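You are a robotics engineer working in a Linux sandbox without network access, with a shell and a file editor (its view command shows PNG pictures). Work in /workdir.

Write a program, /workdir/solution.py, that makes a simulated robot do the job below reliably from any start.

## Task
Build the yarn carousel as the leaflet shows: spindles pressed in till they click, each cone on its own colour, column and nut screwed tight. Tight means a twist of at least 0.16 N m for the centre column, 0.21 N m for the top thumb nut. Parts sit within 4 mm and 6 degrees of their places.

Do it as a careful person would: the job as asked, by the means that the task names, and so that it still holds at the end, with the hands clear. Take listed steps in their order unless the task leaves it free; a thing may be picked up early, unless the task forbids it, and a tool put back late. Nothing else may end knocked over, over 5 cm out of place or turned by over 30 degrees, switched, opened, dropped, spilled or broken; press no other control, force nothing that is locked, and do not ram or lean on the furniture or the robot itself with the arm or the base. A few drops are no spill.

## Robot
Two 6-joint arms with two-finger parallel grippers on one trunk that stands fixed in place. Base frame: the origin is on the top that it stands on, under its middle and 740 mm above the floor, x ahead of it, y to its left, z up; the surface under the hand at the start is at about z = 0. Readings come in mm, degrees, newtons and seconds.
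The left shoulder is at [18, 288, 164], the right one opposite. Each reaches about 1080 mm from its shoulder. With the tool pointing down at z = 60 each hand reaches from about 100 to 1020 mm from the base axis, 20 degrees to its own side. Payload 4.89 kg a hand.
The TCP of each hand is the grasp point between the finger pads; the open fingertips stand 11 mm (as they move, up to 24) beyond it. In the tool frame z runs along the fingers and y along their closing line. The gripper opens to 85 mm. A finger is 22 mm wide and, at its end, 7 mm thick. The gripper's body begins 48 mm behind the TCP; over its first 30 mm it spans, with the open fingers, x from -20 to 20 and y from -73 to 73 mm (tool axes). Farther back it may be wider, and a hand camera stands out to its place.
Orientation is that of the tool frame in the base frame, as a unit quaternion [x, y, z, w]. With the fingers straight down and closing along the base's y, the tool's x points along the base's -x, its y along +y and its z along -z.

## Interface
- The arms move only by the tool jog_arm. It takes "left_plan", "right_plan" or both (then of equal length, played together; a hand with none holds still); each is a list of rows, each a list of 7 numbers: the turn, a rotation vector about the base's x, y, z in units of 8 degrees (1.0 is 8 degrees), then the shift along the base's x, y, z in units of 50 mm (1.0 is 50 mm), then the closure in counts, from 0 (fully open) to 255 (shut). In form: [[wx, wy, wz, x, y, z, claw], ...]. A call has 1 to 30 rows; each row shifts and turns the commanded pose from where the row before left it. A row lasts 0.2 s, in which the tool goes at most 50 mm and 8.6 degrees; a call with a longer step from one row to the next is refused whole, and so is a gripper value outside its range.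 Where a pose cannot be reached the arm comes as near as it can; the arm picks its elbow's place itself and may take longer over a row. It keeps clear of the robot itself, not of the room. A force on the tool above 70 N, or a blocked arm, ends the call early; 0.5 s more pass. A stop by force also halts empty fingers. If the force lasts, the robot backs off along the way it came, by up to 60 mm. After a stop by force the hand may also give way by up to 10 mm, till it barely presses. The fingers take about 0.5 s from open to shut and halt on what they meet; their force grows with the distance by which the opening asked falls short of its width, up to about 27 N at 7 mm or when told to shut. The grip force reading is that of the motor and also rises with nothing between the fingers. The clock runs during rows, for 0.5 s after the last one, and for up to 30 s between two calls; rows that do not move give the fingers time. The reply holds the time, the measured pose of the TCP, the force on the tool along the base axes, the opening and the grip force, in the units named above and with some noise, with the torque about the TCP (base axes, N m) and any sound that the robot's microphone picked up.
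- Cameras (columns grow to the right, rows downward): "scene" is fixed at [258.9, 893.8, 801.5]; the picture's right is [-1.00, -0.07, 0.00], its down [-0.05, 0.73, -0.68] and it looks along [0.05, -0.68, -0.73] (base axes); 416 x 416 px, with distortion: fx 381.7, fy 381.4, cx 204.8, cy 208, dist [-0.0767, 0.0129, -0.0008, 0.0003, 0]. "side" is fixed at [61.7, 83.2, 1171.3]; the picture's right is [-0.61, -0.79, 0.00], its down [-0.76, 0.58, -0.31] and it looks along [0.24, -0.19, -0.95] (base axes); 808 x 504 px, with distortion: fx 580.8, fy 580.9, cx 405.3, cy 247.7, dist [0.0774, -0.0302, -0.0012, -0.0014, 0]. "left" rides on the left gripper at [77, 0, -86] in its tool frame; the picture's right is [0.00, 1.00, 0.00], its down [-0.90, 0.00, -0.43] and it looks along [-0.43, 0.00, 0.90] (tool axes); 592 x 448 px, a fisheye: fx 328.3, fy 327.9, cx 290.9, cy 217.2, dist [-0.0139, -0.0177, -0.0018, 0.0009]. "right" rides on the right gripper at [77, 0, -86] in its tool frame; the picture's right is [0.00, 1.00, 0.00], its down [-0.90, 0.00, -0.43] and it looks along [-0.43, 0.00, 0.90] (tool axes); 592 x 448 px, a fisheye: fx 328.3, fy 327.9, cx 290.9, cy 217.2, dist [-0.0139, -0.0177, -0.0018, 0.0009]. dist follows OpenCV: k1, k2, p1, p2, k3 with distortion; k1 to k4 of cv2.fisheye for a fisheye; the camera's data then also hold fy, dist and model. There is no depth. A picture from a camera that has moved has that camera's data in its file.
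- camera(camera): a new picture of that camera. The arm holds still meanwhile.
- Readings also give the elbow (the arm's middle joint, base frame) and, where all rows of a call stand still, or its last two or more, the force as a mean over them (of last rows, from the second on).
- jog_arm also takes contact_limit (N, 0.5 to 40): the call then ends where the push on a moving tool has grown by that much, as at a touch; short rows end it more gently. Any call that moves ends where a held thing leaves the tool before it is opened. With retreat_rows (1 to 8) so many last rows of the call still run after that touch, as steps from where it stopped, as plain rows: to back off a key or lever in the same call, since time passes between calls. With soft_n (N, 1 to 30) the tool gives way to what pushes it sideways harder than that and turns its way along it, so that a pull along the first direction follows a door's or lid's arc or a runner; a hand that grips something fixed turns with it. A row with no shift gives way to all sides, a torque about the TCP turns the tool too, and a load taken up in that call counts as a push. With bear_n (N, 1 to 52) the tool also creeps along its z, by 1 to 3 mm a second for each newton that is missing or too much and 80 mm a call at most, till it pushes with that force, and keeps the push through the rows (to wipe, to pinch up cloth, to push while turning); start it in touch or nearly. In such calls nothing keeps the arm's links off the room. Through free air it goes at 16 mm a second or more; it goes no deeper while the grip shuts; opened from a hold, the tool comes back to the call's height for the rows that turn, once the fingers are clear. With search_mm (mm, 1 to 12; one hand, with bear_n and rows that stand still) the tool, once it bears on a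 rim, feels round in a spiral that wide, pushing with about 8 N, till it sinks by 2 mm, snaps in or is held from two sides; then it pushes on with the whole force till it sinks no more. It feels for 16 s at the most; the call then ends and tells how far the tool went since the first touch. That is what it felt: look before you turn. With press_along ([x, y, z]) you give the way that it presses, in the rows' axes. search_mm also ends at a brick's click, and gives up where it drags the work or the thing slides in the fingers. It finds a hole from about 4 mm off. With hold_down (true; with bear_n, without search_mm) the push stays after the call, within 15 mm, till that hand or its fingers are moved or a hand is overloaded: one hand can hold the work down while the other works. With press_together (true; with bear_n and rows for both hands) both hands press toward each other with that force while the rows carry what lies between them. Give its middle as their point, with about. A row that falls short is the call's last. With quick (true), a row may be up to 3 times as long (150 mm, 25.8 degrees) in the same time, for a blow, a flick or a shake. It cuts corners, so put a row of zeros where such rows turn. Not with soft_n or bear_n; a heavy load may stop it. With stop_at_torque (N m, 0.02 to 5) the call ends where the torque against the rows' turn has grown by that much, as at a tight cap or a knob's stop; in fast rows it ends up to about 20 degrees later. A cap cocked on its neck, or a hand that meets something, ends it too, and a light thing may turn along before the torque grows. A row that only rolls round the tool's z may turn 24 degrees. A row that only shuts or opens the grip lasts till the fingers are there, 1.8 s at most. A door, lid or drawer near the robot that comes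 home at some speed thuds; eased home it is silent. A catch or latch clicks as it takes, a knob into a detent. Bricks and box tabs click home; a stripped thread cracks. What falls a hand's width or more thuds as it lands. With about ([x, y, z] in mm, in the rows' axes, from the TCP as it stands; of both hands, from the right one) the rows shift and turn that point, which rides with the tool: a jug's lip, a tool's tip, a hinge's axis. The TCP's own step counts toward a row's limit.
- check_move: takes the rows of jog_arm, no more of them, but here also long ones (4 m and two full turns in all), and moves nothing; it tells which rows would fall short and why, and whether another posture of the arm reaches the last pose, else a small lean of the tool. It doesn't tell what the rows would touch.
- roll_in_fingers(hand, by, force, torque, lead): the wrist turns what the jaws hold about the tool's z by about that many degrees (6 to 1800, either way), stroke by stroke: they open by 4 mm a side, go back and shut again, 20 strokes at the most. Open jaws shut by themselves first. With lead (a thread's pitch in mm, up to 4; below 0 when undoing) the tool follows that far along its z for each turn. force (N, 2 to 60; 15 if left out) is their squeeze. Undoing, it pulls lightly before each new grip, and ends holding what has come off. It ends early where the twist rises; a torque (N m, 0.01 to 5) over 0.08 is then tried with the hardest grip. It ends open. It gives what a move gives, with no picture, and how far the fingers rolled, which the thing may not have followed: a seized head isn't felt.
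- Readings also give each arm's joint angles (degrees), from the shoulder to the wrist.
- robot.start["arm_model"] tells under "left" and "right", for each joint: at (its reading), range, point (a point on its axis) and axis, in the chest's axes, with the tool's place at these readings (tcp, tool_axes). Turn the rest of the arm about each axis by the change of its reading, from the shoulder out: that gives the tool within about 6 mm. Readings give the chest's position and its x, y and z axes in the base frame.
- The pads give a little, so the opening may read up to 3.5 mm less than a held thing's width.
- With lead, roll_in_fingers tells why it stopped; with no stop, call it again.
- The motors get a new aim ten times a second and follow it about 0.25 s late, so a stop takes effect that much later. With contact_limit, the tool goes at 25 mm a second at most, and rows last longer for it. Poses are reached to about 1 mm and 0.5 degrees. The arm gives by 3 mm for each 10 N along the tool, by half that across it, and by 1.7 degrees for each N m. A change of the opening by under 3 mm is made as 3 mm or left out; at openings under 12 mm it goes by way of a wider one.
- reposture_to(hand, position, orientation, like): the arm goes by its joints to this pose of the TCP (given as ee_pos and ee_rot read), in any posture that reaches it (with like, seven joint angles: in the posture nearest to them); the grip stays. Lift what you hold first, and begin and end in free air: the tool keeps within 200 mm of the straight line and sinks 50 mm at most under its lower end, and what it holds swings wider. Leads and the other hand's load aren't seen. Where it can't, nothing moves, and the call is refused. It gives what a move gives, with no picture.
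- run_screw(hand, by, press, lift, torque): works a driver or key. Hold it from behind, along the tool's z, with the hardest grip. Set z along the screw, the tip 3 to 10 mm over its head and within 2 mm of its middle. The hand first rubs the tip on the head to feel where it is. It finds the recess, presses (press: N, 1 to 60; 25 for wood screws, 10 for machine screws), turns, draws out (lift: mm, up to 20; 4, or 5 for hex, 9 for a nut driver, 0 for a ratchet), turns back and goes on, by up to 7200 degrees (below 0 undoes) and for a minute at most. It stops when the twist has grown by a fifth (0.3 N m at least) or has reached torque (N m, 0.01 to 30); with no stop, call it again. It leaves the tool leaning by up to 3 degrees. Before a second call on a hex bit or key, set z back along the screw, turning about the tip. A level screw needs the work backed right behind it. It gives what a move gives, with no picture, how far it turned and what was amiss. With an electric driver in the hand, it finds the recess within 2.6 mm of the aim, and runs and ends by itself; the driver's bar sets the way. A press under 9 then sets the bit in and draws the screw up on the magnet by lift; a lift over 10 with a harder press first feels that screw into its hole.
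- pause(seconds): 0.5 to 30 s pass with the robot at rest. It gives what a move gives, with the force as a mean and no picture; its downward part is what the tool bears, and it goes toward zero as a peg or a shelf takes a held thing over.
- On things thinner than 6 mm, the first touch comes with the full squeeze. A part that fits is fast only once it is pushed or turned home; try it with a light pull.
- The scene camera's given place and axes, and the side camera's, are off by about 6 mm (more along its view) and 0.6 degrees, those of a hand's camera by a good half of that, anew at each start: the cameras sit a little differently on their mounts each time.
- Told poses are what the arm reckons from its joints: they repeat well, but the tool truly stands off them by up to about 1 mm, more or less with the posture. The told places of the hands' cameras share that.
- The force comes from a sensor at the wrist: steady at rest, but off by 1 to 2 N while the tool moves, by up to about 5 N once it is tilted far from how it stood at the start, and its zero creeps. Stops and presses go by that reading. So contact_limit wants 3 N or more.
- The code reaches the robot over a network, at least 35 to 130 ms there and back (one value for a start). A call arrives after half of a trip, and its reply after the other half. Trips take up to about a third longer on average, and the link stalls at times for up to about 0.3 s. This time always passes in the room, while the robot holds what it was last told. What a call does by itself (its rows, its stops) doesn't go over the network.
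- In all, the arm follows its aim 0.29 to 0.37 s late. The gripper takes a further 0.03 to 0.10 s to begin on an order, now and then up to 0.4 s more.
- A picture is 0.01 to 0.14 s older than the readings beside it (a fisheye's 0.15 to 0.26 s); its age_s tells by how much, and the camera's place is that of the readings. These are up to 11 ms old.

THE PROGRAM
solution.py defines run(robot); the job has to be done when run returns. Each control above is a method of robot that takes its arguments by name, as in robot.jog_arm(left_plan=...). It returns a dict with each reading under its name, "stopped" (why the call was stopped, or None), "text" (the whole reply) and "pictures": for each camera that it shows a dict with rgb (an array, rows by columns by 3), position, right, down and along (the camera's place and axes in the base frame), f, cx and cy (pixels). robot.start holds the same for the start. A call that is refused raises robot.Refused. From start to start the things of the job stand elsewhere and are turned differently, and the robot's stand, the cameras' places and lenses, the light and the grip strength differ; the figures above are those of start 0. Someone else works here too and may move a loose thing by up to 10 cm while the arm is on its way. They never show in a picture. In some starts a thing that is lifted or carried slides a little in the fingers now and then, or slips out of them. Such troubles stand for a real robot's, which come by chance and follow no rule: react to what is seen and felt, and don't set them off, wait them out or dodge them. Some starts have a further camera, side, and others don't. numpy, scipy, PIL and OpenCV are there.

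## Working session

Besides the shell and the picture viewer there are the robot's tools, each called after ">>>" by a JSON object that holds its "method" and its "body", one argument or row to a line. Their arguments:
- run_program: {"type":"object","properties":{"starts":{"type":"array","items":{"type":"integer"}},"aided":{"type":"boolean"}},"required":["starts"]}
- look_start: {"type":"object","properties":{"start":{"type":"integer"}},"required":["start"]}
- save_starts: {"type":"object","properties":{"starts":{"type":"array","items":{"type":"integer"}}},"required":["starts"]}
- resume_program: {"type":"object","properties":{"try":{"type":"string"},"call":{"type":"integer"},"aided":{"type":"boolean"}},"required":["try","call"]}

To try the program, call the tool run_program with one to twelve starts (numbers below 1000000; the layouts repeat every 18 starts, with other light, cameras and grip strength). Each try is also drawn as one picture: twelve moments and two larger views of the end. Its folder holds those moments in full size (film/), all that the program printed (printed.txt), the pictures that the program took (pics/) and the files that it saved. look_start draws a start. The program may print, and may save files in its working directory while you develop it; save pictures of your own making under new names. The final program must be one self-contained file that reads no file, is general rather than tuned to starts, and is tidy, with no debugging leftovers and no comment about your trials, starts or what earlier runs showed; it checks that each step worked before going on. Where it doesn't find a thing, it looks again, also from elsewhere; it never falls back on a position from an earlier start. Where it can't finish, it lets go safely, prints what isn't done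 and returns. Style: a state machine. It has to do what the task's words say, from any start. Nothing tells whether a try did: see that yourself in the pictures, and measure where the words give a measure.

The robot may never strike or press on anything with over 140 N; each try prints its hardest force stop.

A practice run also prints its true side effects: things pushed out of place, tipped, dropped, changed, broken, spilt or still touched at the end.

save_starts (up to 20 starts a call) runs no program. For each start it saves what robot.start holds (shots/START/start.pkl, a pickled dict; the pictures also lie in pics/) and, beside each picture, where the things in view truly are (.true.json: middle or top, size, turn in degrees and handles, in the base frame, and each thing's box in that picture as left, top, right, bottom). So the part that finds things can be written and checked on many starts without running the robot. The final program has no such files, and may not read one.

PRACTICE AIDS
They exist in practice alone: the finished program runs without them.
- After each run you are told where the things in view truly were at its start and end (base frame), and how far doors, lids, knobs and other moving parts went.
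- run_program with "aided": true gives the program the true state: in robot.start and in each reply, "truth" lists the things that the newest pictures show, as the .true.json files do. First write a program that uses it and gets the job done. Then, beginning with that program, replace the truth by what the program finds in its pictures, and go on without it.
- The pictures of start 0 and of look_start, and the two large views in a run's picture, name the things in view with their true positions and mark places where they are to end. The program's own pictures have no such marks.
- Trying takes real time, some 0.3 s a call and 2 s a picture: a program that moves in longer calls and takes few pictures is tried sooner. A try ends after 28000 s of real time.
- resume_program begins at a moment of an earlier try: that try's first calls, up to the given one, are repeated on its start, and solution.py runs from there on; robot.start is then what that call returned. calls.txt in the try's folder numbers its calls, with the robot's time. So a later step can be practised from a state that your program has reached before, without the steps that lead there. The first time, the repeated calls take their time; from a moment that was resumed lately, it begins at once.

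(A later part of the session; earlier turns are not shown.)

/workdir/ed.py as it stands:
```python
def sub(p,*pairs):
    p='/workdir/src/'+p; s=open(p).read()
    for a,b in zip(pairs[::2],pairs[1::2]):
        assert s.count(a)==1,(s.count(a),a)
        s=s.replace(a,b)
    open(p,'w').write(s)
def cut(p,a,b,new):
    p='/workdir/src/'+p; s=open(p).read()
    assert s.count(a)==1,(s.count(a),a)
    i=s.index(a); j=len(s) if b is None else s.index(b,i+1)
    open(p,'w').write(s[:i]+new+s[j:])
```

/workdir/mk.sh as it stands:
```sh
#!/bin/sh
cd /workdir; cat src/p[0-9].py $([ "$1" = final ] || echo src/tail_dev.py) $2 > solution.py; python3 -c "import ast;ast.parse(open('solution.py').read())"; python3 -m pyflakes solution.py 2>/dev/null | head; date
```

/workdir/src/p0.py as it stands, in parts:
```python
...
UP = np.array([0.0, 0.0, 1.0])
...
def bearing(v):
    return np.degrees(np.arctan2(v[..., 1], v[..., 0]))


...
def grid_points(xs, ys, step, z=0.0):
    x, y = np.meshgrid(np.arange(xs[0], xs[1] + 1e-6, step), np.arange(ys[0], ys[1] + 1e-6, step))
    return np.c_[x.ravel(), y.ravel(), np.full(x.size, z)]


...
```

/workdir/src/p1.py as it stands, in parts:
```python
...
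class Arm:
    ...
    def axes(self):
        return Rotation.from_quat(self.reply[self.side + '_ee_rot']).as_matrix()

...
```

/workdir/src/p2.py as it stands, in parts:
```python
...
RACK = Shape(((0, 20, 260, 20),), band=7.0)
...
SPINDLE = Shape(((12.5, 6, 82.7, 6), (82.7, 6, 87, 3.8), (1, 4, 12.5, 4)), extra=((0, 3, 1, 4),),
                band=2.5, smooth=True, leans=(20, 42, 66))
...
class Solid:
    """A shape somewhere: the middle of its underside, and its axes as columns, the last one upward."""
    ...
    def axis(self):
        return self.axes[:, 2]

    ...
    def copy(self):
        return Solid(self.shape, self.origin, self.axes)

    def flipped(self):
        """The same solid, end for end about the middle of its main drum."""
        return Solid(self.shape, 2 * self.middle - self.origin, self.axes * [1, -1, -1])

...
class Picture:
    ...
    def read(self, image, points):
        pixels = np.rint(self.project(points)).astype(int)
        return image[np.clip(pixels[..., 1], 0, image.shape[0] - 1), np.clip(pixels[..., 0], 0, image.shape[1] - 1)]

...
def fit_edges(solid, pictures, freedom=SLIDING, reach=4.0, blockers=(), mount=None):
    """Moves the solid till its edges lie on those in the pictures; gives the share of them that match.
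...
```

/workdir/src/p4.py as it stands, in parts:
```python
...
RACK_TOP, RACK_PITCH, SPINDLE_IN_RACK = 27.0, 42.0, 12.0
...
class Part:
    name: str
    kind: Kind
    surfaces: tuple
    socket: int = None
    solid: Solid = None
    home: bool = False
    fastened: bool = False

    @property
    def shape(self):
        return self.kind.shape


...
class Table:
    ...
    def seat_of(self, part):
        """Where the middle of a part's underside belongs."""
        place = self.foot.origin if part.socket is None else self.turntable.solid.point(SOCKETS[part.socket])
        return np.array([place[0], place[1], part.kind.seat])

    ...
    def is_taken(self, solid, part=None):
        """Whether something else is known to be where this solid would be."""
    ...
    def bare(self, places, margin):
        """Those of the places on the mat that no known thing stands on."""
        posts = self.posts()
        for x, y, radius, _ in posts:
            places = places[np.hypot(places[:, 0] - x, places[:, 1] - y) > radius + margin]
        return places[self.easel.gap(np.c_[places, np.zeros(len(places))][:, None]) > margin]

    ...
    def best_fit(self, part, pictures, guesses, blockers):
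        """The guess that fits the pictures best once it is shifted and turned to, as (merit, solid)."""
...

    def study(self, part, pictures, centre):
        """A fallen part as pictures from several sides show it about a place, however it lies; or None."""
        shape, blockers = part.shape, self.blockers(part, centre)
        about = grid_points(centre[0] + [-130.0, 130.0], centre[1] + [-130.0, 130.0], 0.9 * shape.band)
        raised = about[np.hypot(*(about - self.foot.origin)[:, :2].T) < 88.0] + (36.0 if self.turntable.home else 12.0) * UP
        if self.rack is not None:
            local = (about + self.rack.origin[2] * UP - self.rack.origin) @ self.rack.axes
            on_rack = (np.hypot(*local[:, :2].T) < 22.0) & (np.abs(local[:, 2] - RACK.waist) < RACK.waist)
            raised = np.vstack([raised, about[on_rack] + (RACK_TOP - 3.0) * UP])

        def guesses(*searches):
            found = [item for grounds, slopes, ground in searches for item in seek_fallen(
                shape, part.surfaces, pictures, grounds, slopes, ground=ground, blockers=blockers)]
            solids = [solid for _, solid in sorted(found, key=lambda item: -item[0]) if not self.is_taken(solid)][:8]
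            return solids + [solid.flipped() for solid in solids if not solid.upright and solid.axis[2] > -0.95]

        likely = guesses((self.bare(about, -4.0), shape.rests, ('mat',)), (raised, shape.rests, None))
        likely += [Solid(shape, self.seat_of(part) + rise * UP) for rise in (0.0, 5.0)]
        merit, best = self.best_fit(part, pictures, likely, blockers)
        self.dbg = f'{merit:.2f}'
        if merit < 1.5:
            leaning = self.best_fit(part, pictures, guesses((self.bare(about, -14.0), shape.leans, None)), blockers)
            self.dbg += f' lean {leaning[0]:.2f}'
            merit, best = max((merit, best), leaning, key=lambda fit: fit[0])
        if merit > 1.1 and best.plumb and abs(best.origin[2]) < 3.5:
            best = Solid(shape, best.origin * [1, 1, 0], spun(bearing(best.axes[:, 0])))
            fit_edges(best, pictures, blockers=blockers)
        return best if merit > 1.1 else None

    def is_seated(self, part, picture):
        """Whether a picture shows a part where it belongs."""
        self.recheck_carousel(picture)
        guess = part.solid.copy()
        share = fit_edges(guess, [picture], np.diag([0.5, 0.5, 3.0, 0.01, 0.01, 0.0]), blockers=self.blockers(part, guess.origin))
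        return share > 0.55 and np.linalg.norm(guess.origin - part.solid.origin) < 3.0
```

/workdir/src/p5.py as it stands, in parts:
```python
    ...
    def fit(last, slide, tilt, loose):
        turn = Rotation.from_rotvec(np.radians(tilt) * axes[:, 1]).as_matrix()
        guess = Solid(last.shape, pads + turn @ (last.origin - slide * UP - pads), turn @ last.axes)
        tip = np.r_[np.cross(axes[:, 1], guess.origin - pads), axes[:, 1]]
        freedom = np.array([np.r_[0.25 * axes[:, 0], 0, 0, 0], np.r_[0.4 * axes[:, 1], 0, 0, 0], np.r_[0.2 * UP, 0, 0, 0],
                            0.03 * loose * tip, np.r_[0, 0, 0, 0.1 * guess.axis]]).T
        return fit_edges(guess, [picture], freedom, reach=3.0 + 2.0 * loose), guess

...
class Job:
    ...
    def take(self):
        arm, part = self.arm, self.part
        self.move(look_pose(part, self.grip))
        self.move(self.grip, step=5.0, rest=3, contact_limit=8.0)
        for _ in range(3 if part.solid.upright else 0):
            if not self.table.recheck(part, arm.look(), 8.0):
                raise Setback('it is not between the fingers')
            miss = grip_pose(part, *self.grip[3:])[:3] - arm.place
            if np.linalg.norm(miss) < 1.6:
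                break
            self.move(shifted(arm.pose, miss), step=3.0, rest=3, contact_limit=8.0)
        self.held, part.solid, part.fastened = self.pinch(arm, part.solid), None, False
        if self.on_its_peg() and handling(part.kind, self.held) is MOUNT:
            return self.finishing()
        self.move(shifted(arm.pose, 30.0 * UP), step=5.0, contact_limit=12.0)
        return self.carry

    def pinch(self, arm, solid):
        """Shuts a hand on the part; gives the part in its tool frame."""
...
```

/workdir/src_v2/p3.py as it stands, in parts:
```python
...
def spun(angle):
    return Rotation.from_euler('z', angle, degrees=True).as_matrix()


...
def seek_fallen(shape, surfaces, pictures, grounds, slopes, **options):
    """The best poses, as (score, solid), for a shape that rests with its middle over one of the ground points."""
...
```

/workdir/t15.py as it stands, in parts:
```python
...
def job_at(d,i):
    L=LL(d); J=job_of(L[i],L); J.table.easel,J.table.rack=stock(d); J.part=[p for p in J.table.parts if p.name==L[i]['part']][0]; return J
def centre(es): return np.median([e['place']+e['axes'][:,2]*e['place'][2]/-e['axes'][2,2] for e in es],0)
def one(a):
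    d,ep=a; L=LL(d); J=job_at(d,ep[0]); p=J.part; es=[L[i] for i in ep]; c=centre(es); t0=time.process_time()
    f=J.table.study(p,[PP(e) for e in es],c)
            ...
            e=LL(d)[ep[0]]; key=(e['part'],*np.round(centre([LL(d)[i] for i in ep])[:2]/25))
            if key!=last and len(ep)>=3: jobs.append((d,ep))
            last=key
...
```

```bash
cd /workdir && cat > e7.py <<'E'
from ed import *
cut('p4.py','''    def study(self, part, pictures, centre):''','''    def is_seated(''','''    def resting_places(self, shape, centre):
        """Where a fallen shape may rest about a place: (points of the ground, slopes of its axis, what shows round it)."""
        about = grid_points(centre[0] + [-130.0, 130.0], centre[1] + [-130.0, 130.0], 0.9 * shape.band)
        on_carousel = about[np.hypot(*(about - self.foot.origin)[:, :2].T) < 88.0]
        places = [(self.bare(about, -4.0), shape.rests, ('mat',)),
                  (on_carousel + (36.0 if self.turntable.home else 12.0) * UP, shape.rests, None)]
        if self.rack is not None:
            local = (about + self.rack.origin[2] * UP - self.rack.origin) @ self.rack.axes
            on_rack = about[(np.hypot(*local[:, :2].T) < 22.0) & (np.abs(local[:, 2] - RACK.waist) < RACK.waist)]
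            places.append((on_rack + SPINDLE_IN_RACK * UP, (90,), None) if shape is SPINDLE else
                          (on_rack + (RACK_TOP - 3.0) * UP, shape.rests, None))
        return places, [(self.bare(about, -14.0), shape.leans, None)]

    def study(self, part, pictures, centre):
        """A fallen part as pictures from several sides show it about a place, however it lies; or None."""
        shape, blockers = part.shape, self.blockers(part, centre)
        guesses = [Solid(shape, self.seat_of(part) + rise * UP) for rise in (0.0, 5.0)]
        merit, best = 0.0, None
        for searches in self.resting_places(shape, centre):
            if merit < 1.55:
                found = [item for grounds, slopes, ground in searches for item in seek_fallen(
                    shape, part.surfaces, pictures, grounds, slopes, ground=ground, blockers=blockers)]
                solids = [solid for _, solid in sorted(found, key=lambda item: -item[0]) if not self.is_taken(solid)][:8]
                guesses += solids + [solid.flipped() for solid in solids if not solid.upright and solid.axis[2] > -0.95]
                merit, best = max((merit, best), self.best_fit(part, pictures, guesses, blockers), key=lambda fit: fit[0])
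                guesses = []
        self.dbg = f'{merit:.2f}'
        if merit < 1.25:
            return None
        if best.plumb and abs(best.origin[2]) < 3.5:
            best = Solid(shape, best.origin * [1, 1, 0], spun(bearing(best.axes[:, 0])))
            fit_edges(best, pictures, blockers=blockers)
        return best

''')
E
python3 e7.py && ./mk.sh && ls runs | tail -30 && cat dev.py t5.py t12.py && time python3 t15.py 022 2>&1 | tail -70
```

```text
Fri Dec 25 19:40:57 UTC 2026
018_start19
018_start20
018_start21
018_start22
018_start23
019_start24
019_start25
020_start24
020_start25
020_start26
021_start27
021_start28
021_start29
021_start30
021_start31
021_start32
021_start33
021_start34
021_start35
021_start36
021_start37
021_start38
022_start39
022_start40
022_start41
022_start42
022_start43
022_start44
022_start45
022_start46
import os,glob,pickle,cv2,numpy as np,types
def build(parts=None):
    parts=parts or sorted(glob.glob('/workdir/src/p[0-9].py'))
    return ''.join(open(p).read() for p in parts)
import sys
S=types.ModuleType('S'); sys.modules['S']=S; exec(compile(build(),'S','exec'),S.__dict__)
from data import logs
from mont import mont
def P(e,mount=None): return S.Picture(e['pic'],np.zeros(6) if mount is None else mount,e['place'],e['axes'],e['opening'])
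def tr(e,name): return [t for t in e['truth'] if name in t['name']]
def draw(pic,solids,half=None,scale=3,blockers=()):
    im=cv2.resize(np.clip(pic.rgb[:,:,::-1]*130/np.percentile(pic.rgb,70),0,255).astype(np.uint8),None,fx=scale,fy=scale,interpolation=cv2.INTER_CUBIC)
    for s in solids:
        p,_=s.edges(pic.eye); ok=pic.shows(p,blockers)
        for (u,v),o in zip((pic.project(p)+.5)*scale-.5,ok):
            if abs(u)<1e4 and abs(v)<1e4: cv2.circle(im,(int(round(u*16)),int(round(v*16))),16,(0,0,255) if o else (255,128,0),-1,cv2.LINE_AA,4)
    if half:
        c=((pic.project(solids[0].point([0,0,solids[0].shape.height/2]))+.5)*scale).astype(int); h=half*scale
        im=cv2.copyMakeBorder(im,h,h,h,h,0)[max(c[1],0):c[1]+2*h,max(c[0],0):c[0]+2*h]
    return im
from dev import *
np.set_printoptions(precision=1,suppress=True,linewidth=200)
def table_of(e):
    T=S.Table([])
    for p in T.parts:
        h,v=e['parts'][p.name]; p.home=h
        if v: p.solid=S.Solid(p.shape,*v)
    T.foot=S.Solid(S.FOOT,e['foot']); return T
def PP(e): return S.Picture(e['pic'],e['mount'],e['place'],e['axes'],e['opening'],e['tint'])
if __name__=='__main__':
  for k,L in logs('runs/019_start*').items():
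    for e in L[-7:]:
        T=table_of(e); p=[p for p in T.parts if p.name==e['part']][0]
        if e['tag'] in('aim','take'): print(k,e['tag'],T.recheck(p,PP(e),8),p.solid.origin)
        else: print(k,e['tag'],T.recheck_carousel(PP(e),14),T.foot.origin)
from t5 import *
import re
class FR:
    class Refused(Exception): pass
    def __init__(s): s.start=pickle.load(open(sorted(glob.glob('shots/*/start.pkl'))[0],'rb'))
def job_of(e,L):
    J=S.Job(FR()); T=J.table
    for p in T.parts:
        h,v=e['parts'][p.name]; p.home=h
        if v: p.solid=S.Solid(p.shape,*v)
    T.foot=S.Solid(S.FOOT,e['foot']); return J
if __name__=='__main__':
  for d in sorted(glob.glob('runs/021_start*')):
    k=int(d.split('start')[-1]); L=logs(d)[k]
    if k in(27,37): continue
    pics=[PP(e) for e in L if e['tag']=='first_survey']
    T0=S.Table(S.Job(FR()).arms); T0.easel=S.find_easel(pics)
    seen=set(); out=[]
    for e in L:
        if e['tag']=='aim' and e['part'] not in seen:
            seen.add(e['part']); pitch=np.degrees(np.arccos(-e['axes'][2,2]))
            if pitch>8:
                J=job_of(e,L); J.table.easel=T0.easel; p=J.part=[p for p in J.table.parts if p.name==e['part']][0]
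                balls=np.vstack([S.hand_balls(S.approach_opening(p)),S.hand_balls(p.kind.width)[7:]])
                grips=np.array([S.grip_pose(p,y,0.) for y in np.arange(0,360,15.)]); looks=np.array([S.look_pose(p,g) for g in grips])
                g=[np.min([a.gaps(q,balls,J.obstacles(a,p)) for q in (grips,(grips+looks)/2,looks)],0).max() for a in J.arms]
                out.append(f"{p.name[:10]} {p.solid.origin[:2].round()} p{pitch:.0f} gap{np.round(g)}")
    print(k,'; '.join(out))
022_start39 31 thrust ring    [267.2 431.9   3.5] tilt 0 b 0 | ([267.0, 432.0, 4.0], 0) 1.70 1s
022_start39 41 thrust ring    [359.  439.7   3.5] tilt 0 b 0 | ([358.0, 439.0, 4.0], 0) 1.89 1s
022_start39 57 spindle on red [289.2 -43.7  43.5] tilt 0 b 0 | ([290.0, -43.0, 44.0], 0) 1.88 27s
022_start39 74 red cone       [228.6 -41.   66.9] tilt 0 b 46 | ([230.0, -40.0, 68.0], 0) 1.81 1s
022_start40 36 spindle on red [353.1  45.   43.5] tilt 0 b 0 | ([353.0, 44.0, 44.0], 0) 1.94 15s
022_start40 54 red cone       [350.2 118.3  32. ] tilt 0 b 0 | ([350.0, 118.0, 32.0], 0) 1.81 2s
022_start40 69 yarn guide     [296.9 590.9   7.5] tilt 0 b 0 | ([297.0, 590.0, 8.0], 0) 1.89 0s
022_start41 25 turntable      [199.6 222.4  16.5] tilt 0 b 0 | ([200.0, 222.0, 17.0], 0) 1.88 1s
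022_start41 37 spindle on red None | ([429.0, -79.0, 56.0], 0) 1.13 36s
022_start41 62 spindle on ora [336.3  54.1   5.9] tilt 90 b -35 | ([335.0, 55.0, 6.0], 90) 1.83 42s
022_start41 67 spindle on ora [334.8  55.6   6.2] tilt 90 b -35 | ([335.0, 55.0, 6.0], 90) 1.82 10s
022_start41 83 red cone       [ 339.7 -540.8   32. ] tilt 0 b 0 | ([339.0, -540.0, 32.0], 0) 1.75 1s
022_start41 99 yarn guide     [293.   32.1  20.4] tilt 22 b 40 | ([293.0, 32.0, 21.0], 21) 1.93 2s
022_start41 135 thumb nut      [ 312.7 -150.6   12.5] tilt 0 b 0 | None 1.85 8s
022_start42 29 spindle on red [374.8 -14.6   5.8] tilt 90 b -19 | ([375.0, -15.0, 6.0], 90) 1.91 27s
022_start42 34 spindle on red [374.6 -14.4   5.8] tilt 90 b -19 | ([375.0, -15.0, 6.0], 90) 1.89 20s
022_start42 51 red cone       [ 344.9 -117.4   32. ] tilt 0 b 0 | ([345.0, -116.0, 32.0], 0) 1.72 2s
022_start43 20 thrust ring    [487.3 144.2   3.5] tilt 0 b 0 | ([487.0, 145.0, 4.0], 0) 1.84 1s
022_start43 42 spindle on red [330.5 -53.   43.5] tilt 0 b 0 | ([330.0, -52.0, 44.0], 0) 1.90 30s
022_start43 55 spindle on ora None | ([416.0, -138.0, 56.0], 0) 1.05 50s
022_start43 87 red cone       [ 165.9 -115.6   32. ] tilt 0 b 0 | ([167.0, -117.0, 32.0], 0) 1.76 2s
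022_start43 107 yarn guide     [459.6 519.6   7.5] tilt 0 b 0 | ([459.0, 520.0, 8.0], 0) 1.90 0s
022_start43 122 thumb nut      [ 460.5 -111.8   12.5] tilt 0 b 0 | None 1.90 4s
022_start43 127 thumb nut      [ 460.9 -112.    12.5] tilt 0 b 0 | None 1.90 4s
022_start43 132 thumb nut      [ 460.6 -111.8   12.5] tilt 0 b 0 | None 1.86 4s
022_start44 35 spindle on red [542.2 -60.8   5.6] tilt 90 b -78 | ([542.0, -61.0, 6.0], 90) 1.80 17s
022_start44 40 spindle on red [541.8 -59.3   5.5] tilt 90 b -78 | ([542.0, -61.0, 6.0], 90) 1.81 8s
022_start44 50 spindle on red [541.9 -59.2   5.3] tilt 90 b -78 | ([542.0, -61.0, 6.0], 90) 1.81 10s
022_start44 55 spindle on red [541.8 -59.    5.4] tilt 90 b -78 | ([542.0, -61.0, 6.0], 90) 1.79 9s
022_start44 60 spindle on red [541.8 -59.2   5.4] tilt 90 b -78 | ([542.0, -61.0, 6.0], 90) 1.81 9s
022_start44 65 spindle on red [541.8 -59.1   5.3] tilt 90 b -78 | ([542.0, -61.0, 6.0], 90) 1.81 10s
022_start44 74 spindle on ora [400.6  39.7  43.5] tilt 0 b 0 | ([401.0, 38.0, 44.0], 0) 1.85 29s
022_start45 34 spindle on red None | ([400.0, -107.0, 56.0], 0) 1.12 58s
022_start45 60 spindle on ora [ 475.1 -118.6    6. ] tilt 90 b -64 | ([476.0, -119.0, 6.0], 90) 1.82 16s
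022_start45 65 spindle on ora [ 475.1 -119.     6.3] tilt 90 b -64 | ([476.0, -119.0, 6.0], 90) 1.82 9s
022_start45 79 red cone       [419.1  77.7  66.9] tilt 0 b 38 | ([420.0, 77.0, 68.0], 0) 1.78 1s
022_start45 86 centre column  [445.8 180.2  26.3] tilt 111 b 54 | ([447.0, 180.0, 26.0], 111) 1.89 21s
022_start45 91 centre column  [445.7 180.2  26.2] tilt 111 b 54 | ([447.0, 180.0, 26.0], 111) 1.87 15s
022_start45 106 centre column  [ 125.2 -106.8   13.2] tilt 90 b -151 | ([125.0, -107.0, 14.0], 90) 1.71 2s
022_start45 113 centre column  [ 122.6 -110.6   14.1] tilt 90 b 142 | ([123.0, -110.0, 14.0], 90) 1.82 1s
022_start45 132 thumb nut      [ 493.6 -296.8   12.5] tilt 0 b 0 | None 1.86 4s
022_start46 33 spindle on red [382.4 -25.2  43.5] tilt 0 b 0 | ([383.0, -25.0, 44.0], 0) 1.89 20s
022_start46 44 spindle on ora None | ([418.0, -101.0, 56.0], 0) 1.16 51s
022_start46 49 spindle on ora None | ([418.0, -101.0, 56.0], 0) 1.07 63s
022_start46 80 red cone       [205.9 109.6  51.5] tilt 95 b -155 | ([205.0, 109.0, 52.0], 95) 1.75 2s
022_start46 85 red cone       [206.  109.6  51.6] tilt 95 b -155 | ([205.0, 109.0, 52.0], 95) 1.76 2s
022_start46 129 centre column  None | ([215.0, -33.0, 124.0], 0) 0.89 8s
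022_start46 148 centre column  [215.2 -32.8 123.7] tilt 1 b -33 | ([215.0, -33.0, 124.0], 0) 1.66 7s
022_start46 153 centre column  [215.2 -32.8 123.2] tilt 0 b -43 | ([215.0, -33.0, 124.0], 0) 1.70 11s
real	6m23.846s
user	12m28.401s
sys	0m5.178s
```

```bash
cd /workdir && cat > e8.py <<'E'
from ed import *
sub('p4.py','''            places.append((on_rack + SPINDLE_IN_RACK * UP, (90,), None) if shape is SPINDLE else
                          (on_rack + (RACK_TOP - 3.0) * UP, shape.rests, None))
''','''            places.append((on_rack + (RACK_TOP - 3.0) * UP, (0,) if shape is SPINDLE else shape.rests, None))
''','''        guesses = [Solid(shape, self.seat_of(part) + rise * UP) for rise in (0.0, 5.0)]
''','''        guesses = [Solid(shape, self.seat_of(part) + rise * UP) for rise in (0.0, 5.0)]
        guesses += [part.taken_from.copy()] if part.taken_from is not None else []
''','''    solid: Solid = None
    home: bool = False
''','''    solid: Solid = None
    taken_from: Solid = None
    home: bool = False
''')
sub('p5.py','''        self.held, part.solid, part.fastened = self.pinch(arm, part.solid), None, False
''','''        self.held = self.pinch(arm, part.solid)
        part.solid, part.taken_from, part.fastened = None, part.solid, False
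''')
s=open('t15.py').read()
s=s.replace("""if p.name==L[i]['part']][0]; return J""","""if p.name==L[i]['part']][0]
    tk=[e for e in L[:i] if e['tag'] in('aim','take') and e['part']==J.part.name and e['parts'][J.part.name][1]]
    if tk: J.part.taken_from=S.Solid(J.part.shape,*tk[-1]['parts'][J.part.name][1])
    return J""")
s=s.replace("if key!=last and len(ep)>=3:","if key!=last and len(ep)>=3 and os.environ.get('F','') in e['part']:")
open('t15.py','w').write(s)
E
python3 e8.py && ./mk.sh && time F=spindle python3 t15.py 022_start41 022_start43 022_start45 022_start46 2>&1 | tail -70
```

```text
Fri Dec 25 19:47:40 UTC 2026
022_start41 37 spindle on red [429.7 -80.1  55.2] tilt 0 b 157 | ([429.0, -79.0, 56.0], 0) 1.91 20s
022_start41 62 spindle on ora [336.3  54.1   5.9] tilt 90 b -35 | ([335.0, 55.0, 6.0], 90) 1.83 38s
022_start41 67 spindle on ora [334.8  55.6   6.2] tilt 90 b -35 | ([335.0, 55.0, 6.0], 90) 1.82 12s
022_start43 42 spindle on red [330.5 -53.   43.5] tilt 0 b 0 | ([330.0, -52.0, 44.0], 0) 1.90 43s
022_start43 55 spindle on ora [ 415.3 -136.7   55.5] tilt 0 b -21 | ([416.0, -138.0, 56.0], 0) 1.92 35s
022_start45 34 spindle on red [ 399.2 -107.8   55.2] tilt 0 b -6 | ([400.0, -107.0, 56.0], 0) 1.86 33s
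022_start45 60 spindle on ora [ 475.1 -118.6    6. ] tilt 90 b -64 | ([476.0, -119.0, 6.0], 90) 1.82 34s
022_start45 65 spindle on ora [ 475.1 -119.     6.3] tilt 90 b -64 | ([476.0, -119.0, 6.0], 90) 1.82 22s
022_start46 33 spindle on red [382.4 -25.2  43.5] tilt 0 b 0 | ([383.0, -25.0, 44.0], 0) 1.89 33s
022_start46 44 spindle on ora [ 416.  -101.1   55.1] tilt 0 b -103 | ([418.0, -101.0, 56.0], 0) 1.83 29s
022_start46 49 spindle on ora [ 416.3 -101.    54.7] tilt 0 b 113 | ([418.0, -101.0, 56.0], 0) 1.76 35s
real	3m17.019s
user	6m7.154s
sys	0m2.551s
```

```bash
cd /workdir && cat > e9.py <<'E'
from ed import *
sub('p4.py','''        self.dbg = f'{merit:.2f}'
''','')
E
python3 e9.py && ./mk.sh && grep -n dbg solution.py; cp -r src src_v3
```

```text
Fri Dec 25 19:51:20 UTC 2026
```

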